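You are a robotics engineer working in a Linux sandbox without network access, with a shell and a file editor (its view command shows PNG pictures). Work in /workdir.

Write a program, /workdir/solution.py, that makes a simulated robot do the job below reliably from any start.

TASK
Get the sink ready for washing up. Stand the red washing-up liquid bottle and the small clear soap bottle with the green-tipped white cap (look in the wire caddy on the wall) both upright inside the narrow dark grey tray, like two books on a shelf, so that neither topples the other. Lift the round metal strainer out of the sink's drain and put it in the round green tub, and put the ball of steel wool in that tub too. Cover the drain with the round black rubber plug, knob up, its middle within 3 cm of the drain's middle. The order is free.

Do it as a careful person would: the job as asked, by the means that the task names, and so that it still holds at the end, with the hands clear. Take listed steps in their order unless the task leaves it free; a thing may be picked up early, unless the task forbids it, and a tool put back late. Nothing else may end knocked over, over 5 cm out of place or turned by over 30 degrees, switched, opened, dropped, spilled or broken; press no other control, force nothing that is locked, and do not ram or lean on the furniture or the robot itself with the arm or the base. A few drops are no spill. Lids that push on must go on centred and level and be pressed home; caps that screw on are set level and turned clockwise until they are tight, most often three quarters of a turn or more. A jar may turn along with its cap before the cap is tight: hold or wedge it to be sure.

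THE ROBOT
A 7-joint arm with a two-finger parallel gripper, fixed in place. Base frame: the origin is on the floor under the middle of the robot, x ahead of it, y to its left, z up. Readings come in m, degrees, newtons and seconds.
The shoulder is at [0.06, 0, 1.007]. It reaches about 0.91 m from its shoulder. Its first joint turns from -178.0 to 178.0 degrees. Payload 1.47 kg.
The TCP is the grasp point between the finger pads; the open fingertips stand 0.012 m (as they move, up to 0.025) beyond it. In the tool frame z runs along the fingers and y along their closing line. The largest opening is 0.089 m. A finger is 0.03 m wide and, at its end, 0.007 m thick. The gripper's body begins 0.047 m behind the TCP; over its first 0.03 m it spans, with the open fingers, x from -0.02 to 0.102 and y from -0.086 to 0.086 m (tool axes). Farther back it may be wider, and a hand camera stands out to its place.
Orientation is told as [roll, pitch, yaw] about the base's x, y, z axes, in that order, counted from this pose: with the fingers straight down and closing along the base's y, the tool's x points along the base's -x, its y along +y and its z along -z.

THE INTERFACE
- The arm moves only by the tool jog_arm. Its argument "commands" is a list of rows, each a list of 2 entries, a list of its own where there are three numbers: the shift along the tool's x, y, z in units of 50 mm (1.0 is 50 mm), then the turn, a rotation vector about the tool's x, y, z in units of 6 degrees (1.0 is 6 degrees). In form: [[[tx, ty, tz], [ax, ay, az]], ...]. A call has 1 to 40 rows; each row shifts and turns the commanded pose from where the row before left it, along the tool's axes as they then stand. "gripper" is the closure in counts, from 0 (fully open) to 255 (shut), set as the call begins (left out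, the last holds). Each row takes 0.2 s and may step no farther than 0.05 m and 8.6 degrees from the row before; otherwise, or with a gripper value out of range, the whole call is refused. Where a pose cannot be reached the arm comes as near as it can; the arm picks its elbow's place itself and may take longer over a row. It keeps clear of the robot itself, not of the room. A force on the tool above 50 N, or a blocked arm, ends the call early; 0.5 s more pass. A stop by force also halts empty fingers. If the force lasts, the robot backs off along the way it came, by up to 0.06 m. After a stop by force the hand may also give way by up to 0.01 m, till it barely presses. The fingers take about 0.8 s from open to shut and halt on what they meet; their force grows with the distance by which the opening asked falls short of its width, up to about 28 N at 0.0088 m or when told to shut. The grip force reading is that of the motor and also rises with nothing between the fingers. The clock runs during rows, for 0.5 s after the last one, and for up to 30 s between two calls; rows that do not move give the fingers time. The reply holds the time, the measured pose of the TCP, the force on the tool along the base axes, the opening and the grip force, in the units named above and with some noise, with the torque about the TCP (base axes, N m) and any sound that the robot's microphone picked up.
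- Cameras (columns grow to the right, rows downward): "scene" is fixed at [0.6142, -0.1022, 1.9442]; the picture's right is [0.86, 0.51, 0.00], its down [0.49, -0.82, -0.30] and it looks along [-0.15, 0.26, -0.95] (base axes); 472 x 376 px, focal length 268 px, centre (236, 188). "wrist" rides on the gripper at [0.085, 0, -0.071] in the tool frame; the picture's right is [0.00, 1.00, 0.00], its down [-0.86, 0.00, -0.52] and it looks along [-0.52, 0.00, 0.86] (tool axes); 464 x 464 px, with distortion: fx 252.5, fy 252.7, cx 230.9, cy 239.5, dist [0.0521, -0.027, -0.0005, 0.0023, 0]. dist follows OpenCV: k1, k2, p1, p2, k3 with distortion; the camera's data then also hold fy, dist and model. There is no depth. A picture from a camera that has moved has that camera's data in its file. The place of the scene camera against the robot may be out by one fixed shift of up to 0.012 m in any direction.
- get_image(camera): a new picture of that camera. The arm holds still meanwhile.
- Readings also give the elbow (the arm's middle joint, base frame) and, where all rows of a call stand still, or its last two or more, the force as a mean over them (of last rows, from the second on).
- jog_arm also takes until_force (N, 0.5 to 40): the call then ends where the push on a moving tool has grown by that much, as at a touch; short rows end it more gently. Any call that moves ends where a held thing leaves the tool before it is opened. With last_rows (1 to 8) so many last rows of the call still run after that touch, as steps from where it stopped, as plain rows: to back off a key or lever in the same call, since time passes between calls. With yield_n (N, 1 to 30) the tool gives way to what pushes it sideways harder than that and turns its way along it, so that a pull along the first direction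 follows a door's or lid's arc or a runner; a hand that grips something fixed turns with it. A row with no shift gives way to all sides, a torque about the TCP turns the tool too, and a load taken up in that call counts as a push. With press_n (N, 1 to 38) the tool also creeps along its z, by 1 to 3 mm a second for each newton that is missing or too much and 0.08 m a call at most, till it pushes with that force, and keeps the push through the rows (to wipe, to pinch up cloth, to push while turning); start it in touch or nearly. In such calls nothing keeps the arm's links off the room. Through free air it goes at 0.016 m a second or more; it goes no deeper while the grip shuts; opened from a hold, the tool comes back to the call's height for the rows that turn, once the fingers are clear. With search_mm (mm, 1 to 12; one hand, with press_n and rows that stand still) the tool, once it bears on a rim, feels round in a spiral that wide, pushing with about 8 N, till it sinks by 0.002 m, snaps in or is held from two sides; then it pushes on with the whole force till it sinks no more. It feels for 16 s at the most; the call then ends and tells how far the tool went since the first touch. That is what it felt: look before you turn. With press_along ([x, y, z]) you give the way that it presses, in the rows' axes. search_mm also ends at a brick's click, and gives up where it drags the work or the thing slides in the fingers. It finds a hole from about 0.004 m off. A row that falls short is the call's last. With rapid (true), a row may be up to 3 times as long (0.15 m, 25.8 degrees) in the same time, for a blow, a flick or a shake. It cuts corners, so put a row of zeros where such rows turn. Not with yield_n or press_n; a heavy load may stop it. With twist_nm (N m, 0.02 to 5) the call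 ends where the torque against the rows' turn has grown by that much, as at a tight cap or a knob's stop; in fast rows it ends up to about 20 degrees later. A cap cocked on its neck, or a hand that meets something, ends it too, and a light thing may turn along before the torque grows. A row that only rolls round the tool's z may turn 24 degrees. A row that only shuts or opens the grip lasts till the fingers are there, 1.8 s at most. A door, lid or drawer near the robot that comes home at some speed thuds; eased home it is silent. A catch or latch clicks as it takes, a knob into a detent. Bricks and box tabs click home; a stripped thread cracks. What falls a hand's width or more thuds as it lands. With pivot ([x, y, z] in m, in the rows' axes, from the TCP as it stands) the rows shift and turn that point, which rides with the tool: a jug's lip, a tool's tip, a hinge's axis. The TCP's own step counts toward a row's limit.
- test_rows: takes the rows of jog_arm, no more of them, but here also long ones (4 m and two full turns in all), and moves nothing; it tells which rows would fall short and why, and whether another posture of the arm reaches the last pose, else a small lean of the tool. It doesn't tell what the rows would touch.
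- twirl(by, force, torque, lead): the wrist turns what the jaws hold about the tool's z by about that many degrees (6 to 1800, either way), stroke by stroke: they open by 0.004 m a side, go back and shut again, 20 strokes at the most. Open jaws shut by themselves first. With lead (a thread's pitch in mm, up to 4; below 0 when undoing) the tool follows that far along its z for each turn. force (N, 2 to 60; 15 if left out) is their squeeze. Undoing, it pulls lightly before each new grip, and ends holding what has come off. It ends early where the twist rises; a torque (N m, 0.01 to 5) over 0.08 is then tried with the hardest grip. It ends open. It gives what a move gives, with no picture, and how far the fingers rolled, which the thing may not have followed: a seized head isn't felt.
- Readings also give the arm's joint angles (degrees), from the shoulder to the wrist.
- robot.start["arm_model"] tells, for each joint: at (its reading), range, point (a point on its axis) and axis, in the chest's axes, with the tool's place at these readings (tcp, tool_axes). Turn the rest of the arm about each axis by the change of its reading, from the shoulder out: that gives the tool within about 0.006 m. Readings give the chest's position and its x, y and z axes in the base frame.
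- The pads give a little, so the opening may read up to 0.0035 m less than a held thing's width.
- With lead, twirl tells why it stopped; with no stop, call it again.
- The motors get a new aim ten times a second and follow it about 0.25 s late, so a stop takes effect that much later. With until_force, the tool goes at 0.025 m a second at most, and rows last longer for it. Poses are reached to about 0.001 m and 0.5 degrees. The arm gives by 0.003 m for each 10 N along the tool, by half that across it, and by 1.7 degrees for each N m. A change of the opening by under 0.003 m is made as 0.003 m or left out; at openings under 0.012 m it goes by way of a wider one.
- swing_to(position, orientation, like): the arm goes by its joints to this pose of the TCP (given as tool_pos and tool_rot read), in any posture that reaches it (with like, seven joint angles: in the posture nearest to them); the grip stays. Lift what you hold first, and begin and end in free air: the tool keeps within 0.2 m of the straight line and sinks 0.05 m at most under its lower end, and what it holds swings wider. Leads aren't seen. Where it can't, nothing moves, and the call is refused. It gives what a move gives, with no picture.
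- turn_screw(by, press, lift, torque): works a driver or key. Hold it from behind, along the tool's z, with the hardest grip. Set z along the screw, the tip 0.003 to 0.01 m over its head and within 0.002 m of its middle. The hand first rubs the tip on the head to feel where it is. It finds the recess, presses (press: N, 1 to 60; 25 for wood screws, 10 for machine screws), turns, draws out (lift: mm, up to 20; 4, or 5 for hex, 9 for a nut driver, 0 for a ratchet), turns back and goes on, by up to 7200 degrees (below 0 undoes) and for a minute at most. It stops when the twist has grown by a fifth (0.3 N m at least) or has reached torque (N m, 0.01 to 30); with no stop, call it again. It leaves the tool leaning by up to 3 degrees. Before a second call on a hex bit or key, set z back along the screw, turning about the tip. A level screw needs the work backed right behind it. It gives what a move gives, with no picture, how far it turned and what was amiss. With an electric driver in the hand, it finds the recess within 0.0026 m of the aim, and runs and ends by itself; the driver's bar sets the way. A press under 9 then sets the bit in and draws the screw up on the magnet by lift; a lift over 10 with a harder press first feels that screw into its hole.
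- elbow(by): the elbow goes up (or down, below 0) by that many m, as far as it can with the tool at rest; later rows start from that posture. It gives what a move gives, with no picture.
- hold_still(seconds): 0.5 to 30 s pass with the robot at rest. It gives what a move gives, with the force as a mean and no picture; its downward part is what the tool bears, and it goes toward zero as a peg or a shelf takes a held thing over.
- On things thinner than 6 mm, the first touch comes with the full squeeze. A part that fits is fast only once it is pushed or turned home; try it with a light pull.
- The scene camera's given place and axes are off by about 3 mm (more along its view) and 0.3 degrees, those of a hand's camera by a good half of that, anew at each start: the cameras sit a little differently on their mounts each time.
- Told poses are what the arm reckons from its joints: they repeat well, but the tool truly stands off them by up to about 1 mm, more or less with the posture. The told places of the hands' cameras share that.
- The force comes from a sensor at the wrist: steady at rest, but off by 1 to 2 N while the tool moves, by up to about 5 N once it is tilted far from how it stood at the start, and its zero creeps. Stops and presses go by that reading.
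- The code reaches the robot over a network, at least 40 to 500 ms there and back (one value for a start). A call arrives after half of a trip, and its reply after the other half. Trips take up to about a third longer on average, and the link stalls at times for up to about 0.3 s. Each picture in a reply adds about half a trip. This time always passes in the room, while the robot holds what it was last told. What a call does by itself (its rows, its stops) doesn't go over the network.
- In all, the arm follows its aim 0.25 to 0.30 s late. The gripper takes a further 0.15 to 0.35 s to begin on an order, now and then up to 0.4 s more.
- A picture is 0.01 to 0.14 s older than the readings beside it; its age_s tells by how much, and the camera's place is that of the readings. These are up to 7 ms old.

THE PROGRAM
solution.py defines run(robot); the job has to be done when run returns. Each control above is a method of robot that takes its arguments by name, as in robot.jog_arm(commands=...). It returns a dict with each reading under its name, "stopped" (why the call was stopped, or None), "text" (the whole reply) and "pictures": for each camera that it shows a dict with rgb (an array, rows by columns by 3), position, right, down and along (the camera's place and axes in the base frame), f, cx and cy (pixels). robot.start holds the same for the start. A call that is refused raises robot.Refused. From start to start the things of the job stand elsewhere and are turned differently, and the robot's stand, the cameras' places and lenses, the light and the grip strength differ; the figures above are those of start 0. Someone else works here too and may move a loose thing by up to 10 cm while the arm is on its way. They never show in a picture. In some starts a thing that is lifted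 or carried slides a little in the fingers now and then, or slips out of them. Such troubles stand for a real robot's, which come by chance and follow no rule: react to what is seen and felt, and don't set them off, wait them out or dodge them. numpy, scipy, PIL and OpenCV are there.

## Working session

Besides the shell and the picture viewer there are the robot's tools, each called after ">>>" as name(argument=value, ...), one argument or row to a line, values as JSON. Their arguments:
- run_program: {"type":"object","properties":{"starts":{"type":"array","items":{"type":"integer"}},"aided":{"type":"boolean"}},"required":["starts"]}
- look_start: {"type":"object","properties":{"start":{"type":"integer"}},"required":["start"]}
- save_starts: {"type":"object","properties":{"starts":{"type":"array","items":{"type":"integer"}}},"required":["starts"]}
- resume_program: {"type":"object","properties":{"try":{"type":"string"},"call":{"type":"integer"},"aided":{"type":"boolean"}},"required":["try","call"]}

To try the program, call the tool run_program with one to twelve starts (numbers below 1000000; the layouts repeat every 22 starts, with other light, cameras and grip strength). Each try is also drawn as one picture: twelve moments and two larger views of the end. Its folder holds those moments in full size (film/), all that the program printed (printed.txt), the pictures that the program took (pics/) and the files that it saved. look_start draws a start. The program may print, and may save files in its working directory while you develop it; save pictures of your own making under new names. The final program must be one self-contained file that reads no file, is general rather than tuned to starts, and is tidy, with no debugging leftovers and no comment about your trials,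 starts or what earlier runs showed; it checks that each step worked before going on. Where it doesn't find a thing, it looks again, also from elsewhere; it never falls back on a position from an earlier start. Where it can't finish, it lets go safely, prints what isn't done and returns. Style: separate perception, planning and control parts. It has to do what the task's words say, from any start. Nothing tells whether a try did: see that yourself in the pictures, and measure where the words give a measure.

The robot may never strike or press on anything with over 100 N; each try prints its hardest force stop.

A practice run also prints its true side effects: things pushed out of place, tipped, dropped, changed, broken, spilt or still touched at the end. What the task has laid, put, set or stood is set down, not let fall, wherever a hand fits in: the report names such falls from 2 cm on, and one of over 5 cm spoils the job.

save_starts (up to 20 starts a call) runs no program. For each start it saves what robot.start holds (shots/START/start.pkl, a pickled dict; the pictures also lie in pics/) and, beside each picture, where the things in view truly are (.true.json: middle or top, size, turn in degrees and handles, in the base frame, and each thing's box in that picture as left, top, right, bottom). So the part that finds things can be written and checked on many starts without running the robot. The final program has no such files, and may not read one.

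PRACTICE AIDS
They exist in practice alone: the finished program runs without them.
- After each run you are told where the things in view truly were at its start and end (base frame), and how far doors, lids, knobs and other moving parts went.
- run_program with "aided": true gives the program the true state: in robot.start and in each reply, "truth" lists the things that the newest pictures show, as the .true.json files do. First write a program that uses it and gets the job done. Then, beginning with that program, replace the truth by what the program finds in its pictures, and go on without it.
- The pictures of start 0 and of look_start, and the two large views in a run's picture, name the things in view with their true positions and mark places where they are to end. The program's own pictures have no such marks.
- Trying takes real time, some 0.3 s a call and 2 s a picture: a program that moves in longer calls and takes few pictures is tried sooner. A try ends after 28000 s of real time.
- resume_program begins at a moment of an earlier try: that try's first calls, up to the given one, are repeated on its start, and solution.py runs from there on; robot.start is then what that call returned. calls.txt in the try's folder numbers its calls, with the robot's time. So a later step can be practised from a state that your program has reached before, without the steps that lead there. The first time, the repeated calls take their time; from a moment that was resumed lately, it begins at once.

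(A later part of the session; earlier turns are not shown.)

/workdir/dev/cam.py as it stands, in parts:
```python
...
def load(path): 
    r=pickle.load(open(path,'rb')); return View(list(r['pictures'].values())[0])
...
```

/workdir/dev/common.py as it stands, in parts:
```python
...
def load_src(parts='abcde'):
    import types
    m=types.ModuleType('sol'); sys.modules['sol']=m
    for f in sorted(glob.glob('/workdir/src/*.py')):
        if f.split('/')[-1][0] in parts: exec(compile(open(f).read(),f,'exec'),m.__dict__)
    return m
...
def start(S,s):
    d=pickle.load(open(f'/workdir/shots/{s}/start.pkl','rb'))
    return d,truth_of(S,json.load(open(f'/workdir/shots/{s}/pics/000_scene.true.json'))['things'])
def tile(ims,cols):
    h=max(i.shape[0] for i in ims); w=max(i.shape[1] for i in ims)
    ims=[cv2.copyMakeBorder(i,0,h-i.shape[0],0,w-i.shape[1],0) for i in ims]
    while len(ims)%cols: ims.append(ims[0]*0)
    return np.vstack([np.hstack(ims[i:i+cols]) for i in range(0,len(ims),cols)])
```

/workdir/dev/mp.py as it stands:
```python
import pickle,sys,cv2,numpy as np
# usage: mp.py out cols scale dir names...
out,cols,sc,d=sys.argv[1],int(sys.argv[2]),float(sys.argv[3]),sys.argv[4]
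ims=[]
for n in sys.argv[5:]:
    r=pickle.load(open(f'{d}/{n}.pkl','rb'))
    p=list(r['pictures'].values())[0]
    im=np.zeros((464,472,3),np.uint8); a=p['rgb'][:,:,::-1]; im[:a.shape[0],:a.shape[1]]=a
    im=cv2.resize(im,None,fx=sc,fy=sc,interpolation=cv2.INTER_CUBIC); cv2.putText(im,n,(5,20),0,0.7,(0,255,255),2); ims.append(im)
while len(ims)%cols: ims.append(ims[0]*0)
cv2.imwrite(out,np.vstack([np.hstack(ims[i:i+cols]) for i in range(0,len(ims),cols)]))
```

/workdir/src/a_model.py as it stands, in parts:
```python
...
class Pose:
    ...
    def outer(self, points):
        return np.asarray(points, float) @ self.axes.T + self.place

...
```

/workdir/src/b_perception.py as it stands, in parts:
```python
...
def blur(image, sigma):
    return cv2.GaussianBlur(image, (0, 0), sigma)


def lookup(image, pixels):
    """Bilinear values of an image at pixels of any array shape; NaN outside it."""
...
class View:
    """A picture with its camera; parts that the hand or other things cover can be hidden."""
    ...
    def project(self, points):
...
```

View /workdir/view/a.png

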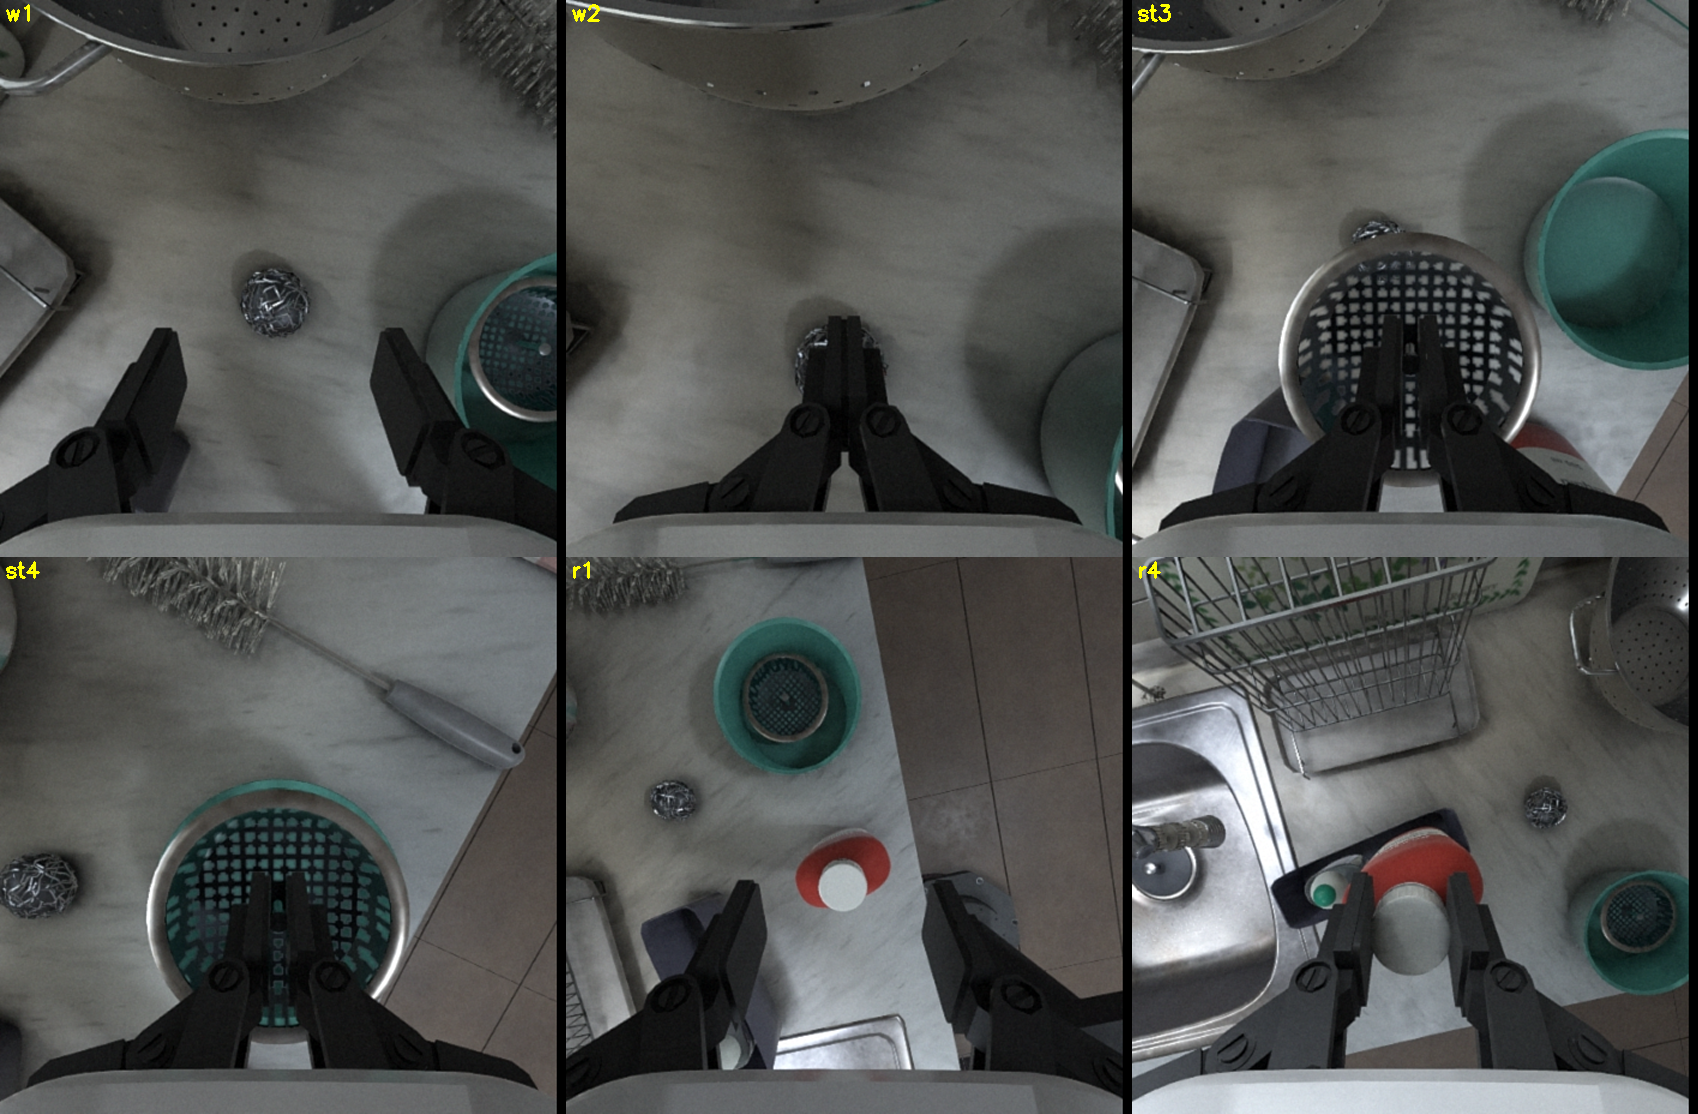

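View /workdir/view/b.png

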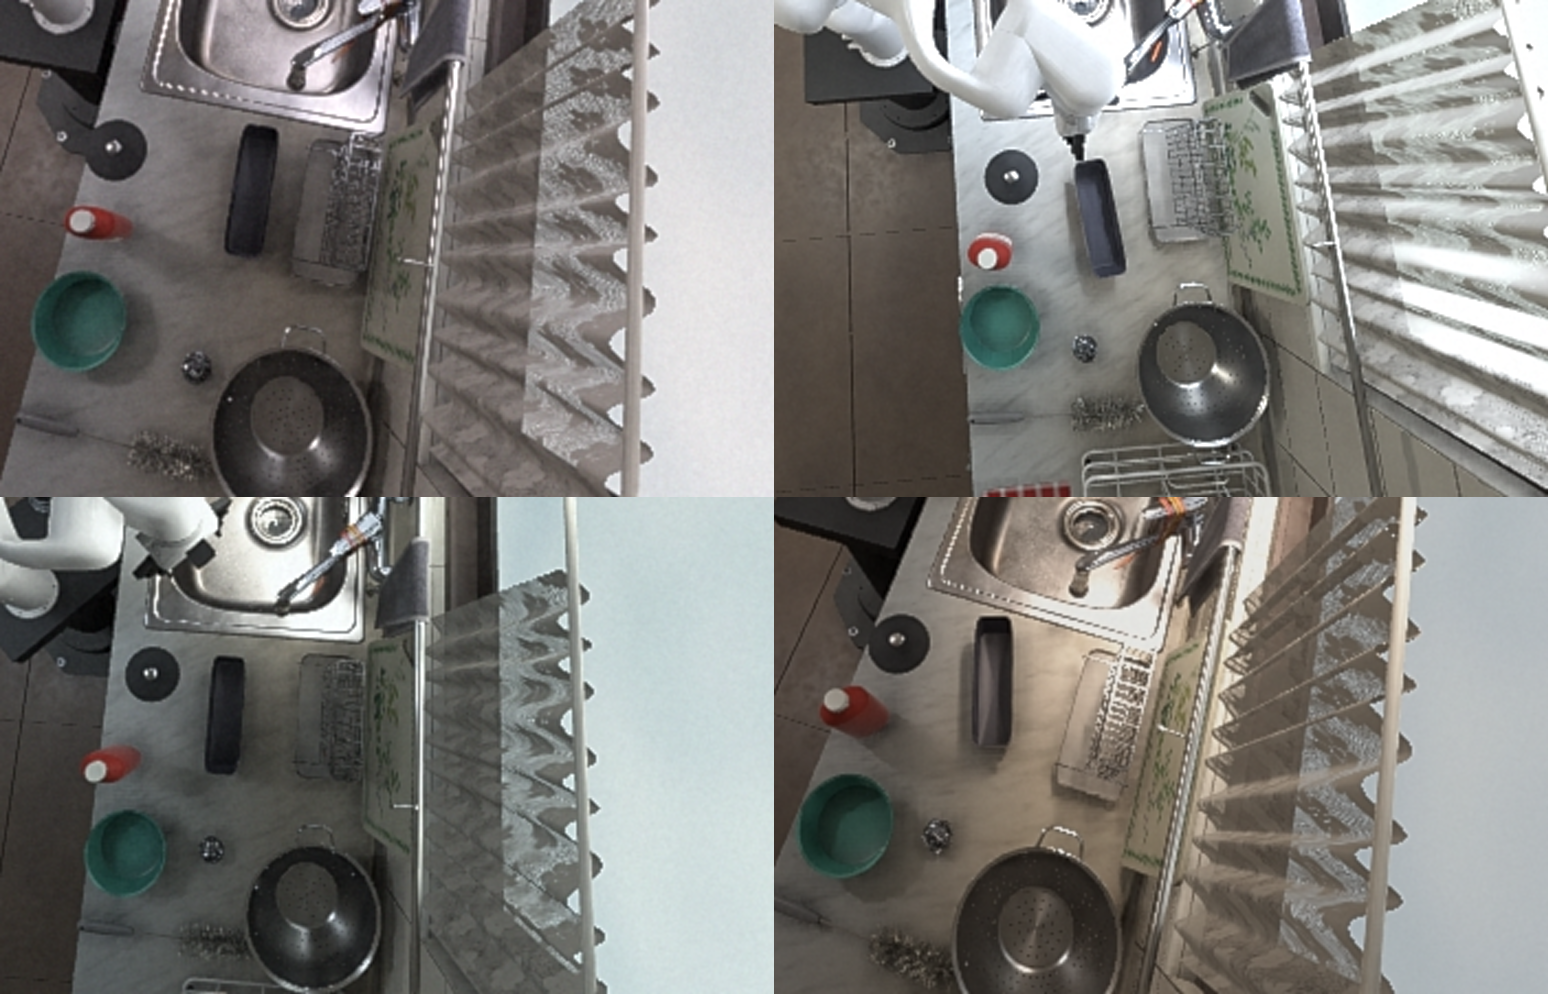

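```bash
cd /workdir/dev; cat > t7.py <<'E'
from common import *
from scipy.optimize import minimize
S=load_src('ab')
d,T=start(S,1); room=T['drain']
views=[S.View(pickle.load(open(f'../runs/005_start1/{n}.pkl','rb'))['pictures']['wrist']) for n in ['w1','w2','st3','r4','r6','s7','s9','w3']]
rooms=[room]*len(views)
for s in (10,5,8,13):
    d,T=start(S,s); views.append(S.View(d['pictures']['scene'])); rooms.append(T['drain'])
a=np.linspace(0,2*np.pi,200)
ims=[]
for v,r in zip(views,rooms):
    im=cv2.resize(np.clip(v.rgb[:,:,::-1]*1.5,0,255).astype(np.uint8),None,fx=1,fy=1).copy()
    for z,rad,col in ((0.925,0.126,(0,255,255)),(0.82,0.06,(255,0,255))):
        P=r.outer(np.c_[0.112+rad*np.cos(a),-0.82+rad*np.sin(a),a*0+z])
        for p in v.project(P)[::2]: cv2.circle(im,(int(round(p[0])),int(round(p[1]))),0,col,-1)
    ims.append(im)
cv2.imwrite('../view/a.png',tile(ims,4))
E
python3 t7.py
```

```text
(no output)
```

View /workdir/view/a.png

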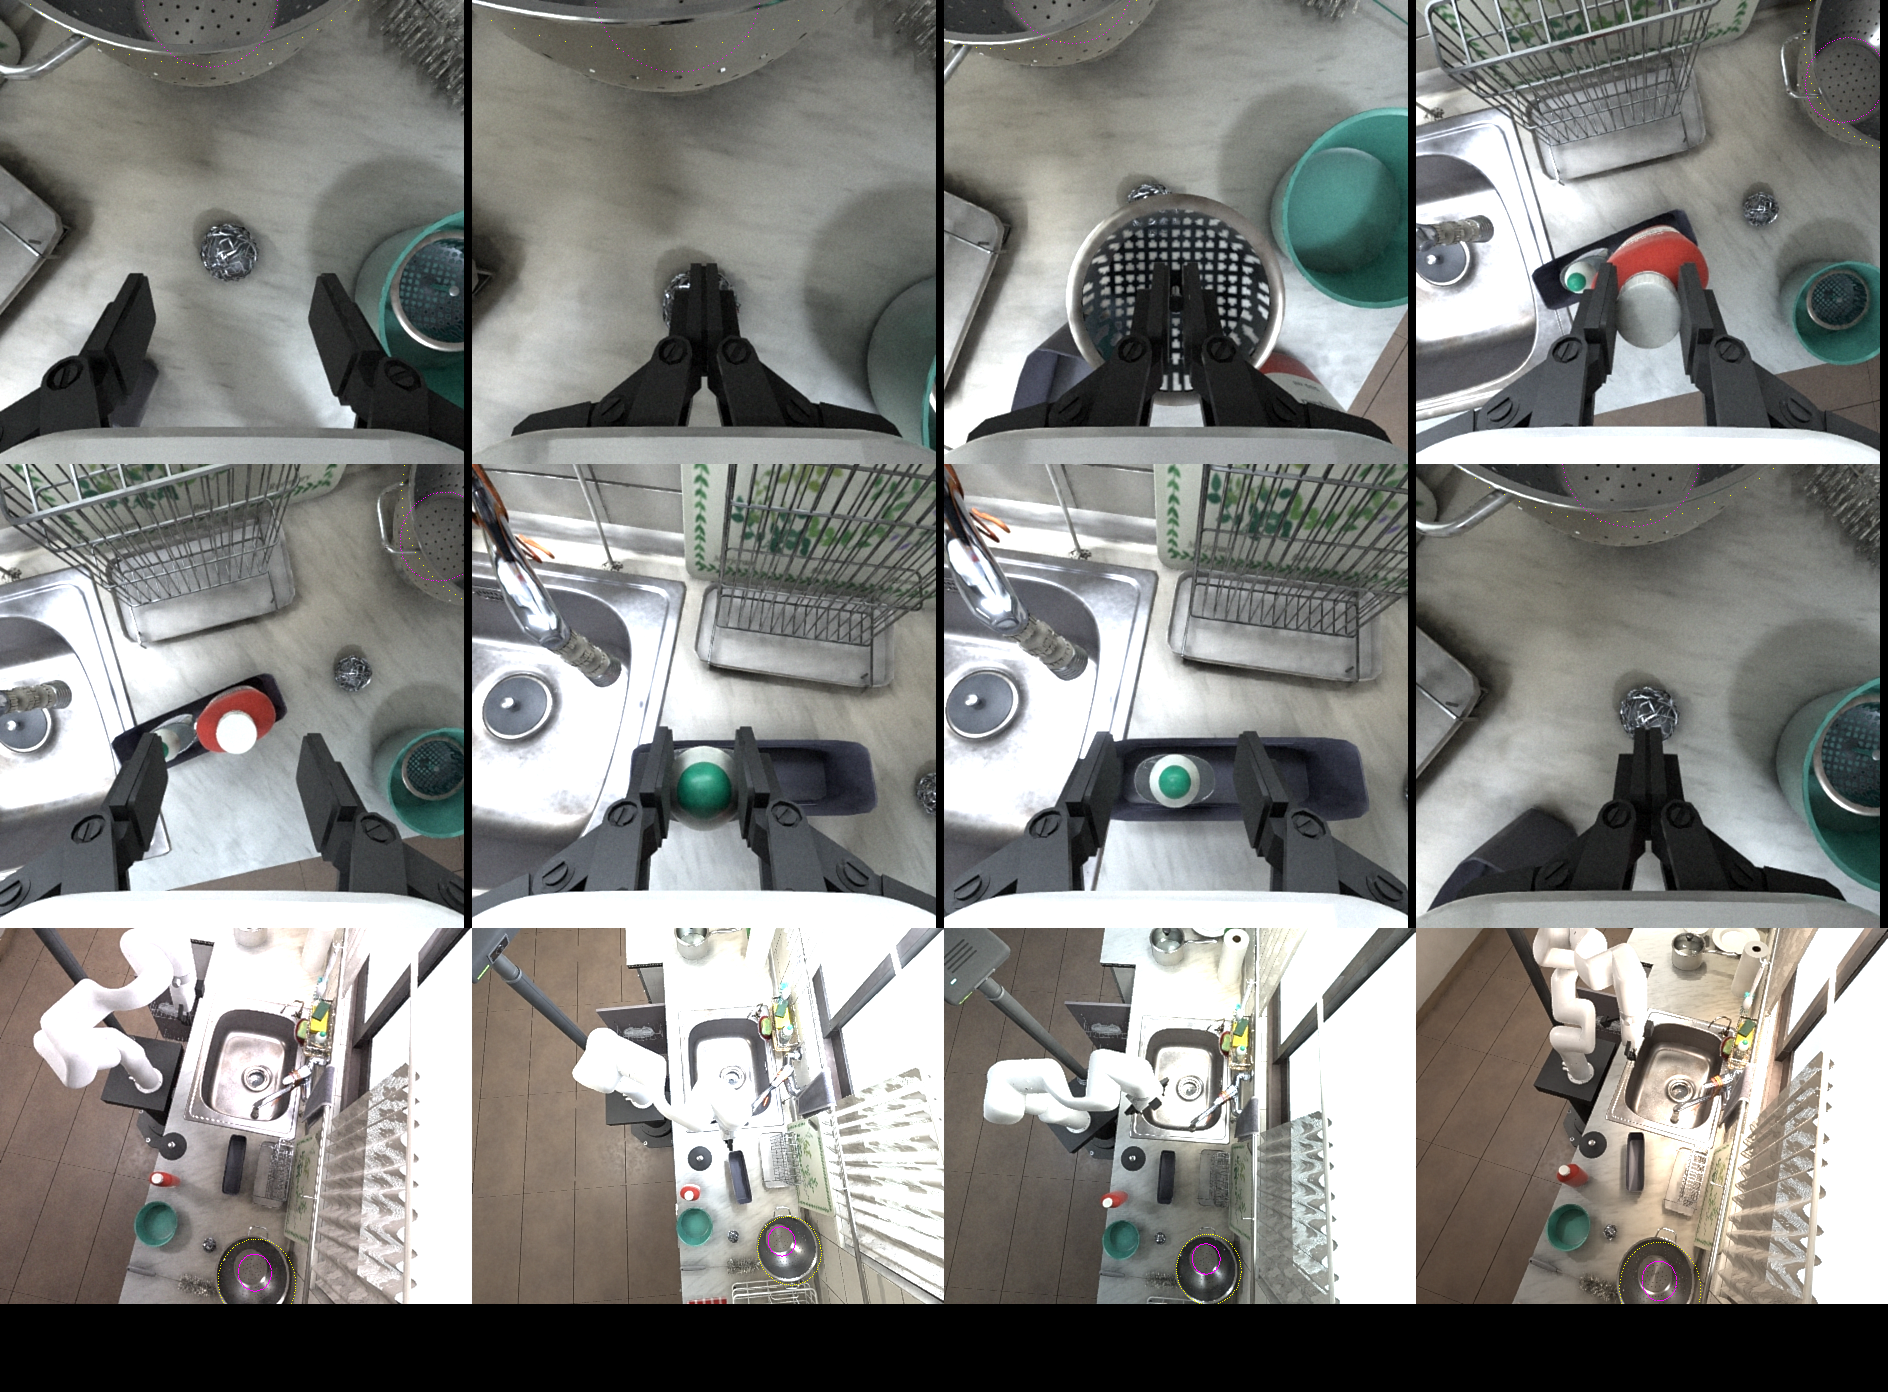

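```bash
cd /workdir/dev; cat >> t7.py <<'E'
def score(p):
    cx,cy,rad,z=p; tot=0
    for v,r,g in zip(views,rooms,G):
        P=r.outer(np.c_[cx+rad*np.cos(a),cy+rad*np.sin(a),a*0+z]); x=S.lookup(g,v.project(P))
        if np.isfinite(x).sum()>5: tot+=np.nanmean(x)
    return tot
G=[]
for v in views:
    g=v.cue('grey'); G.append((S.blur(g,1.0)-S.blur(g,4.0)).astype(np.float32))
import itertools
res=sorted([(score(p),p) for p in itertools.product(np.arange(0.1,0.125,0.003),np.arange(-0.83,-0.8,0.003),np.arange(0.11,0.135,0.003),np.arange(0.905,0.96,0.005))],reverse=True)[:4]
for r in res: print(r[0],np.array(r[1]))
E
python3 t7.py; cd ..; python3 dev/mp.py view/a.png 3 1.3 runs/005_start1 s1 s2 s3 s5 s6 st1
```

```text
0.71334076 [ 0.109 -0.821  0.134  0.945]
0.6656801 [ 0.1   -0.818  0.131  0.95 ]
0.6552105 [ 0.106 -0.812  0.125  0.945]
0.6248456 [ 0.1   -0.815  0.128  0.95 ]
```

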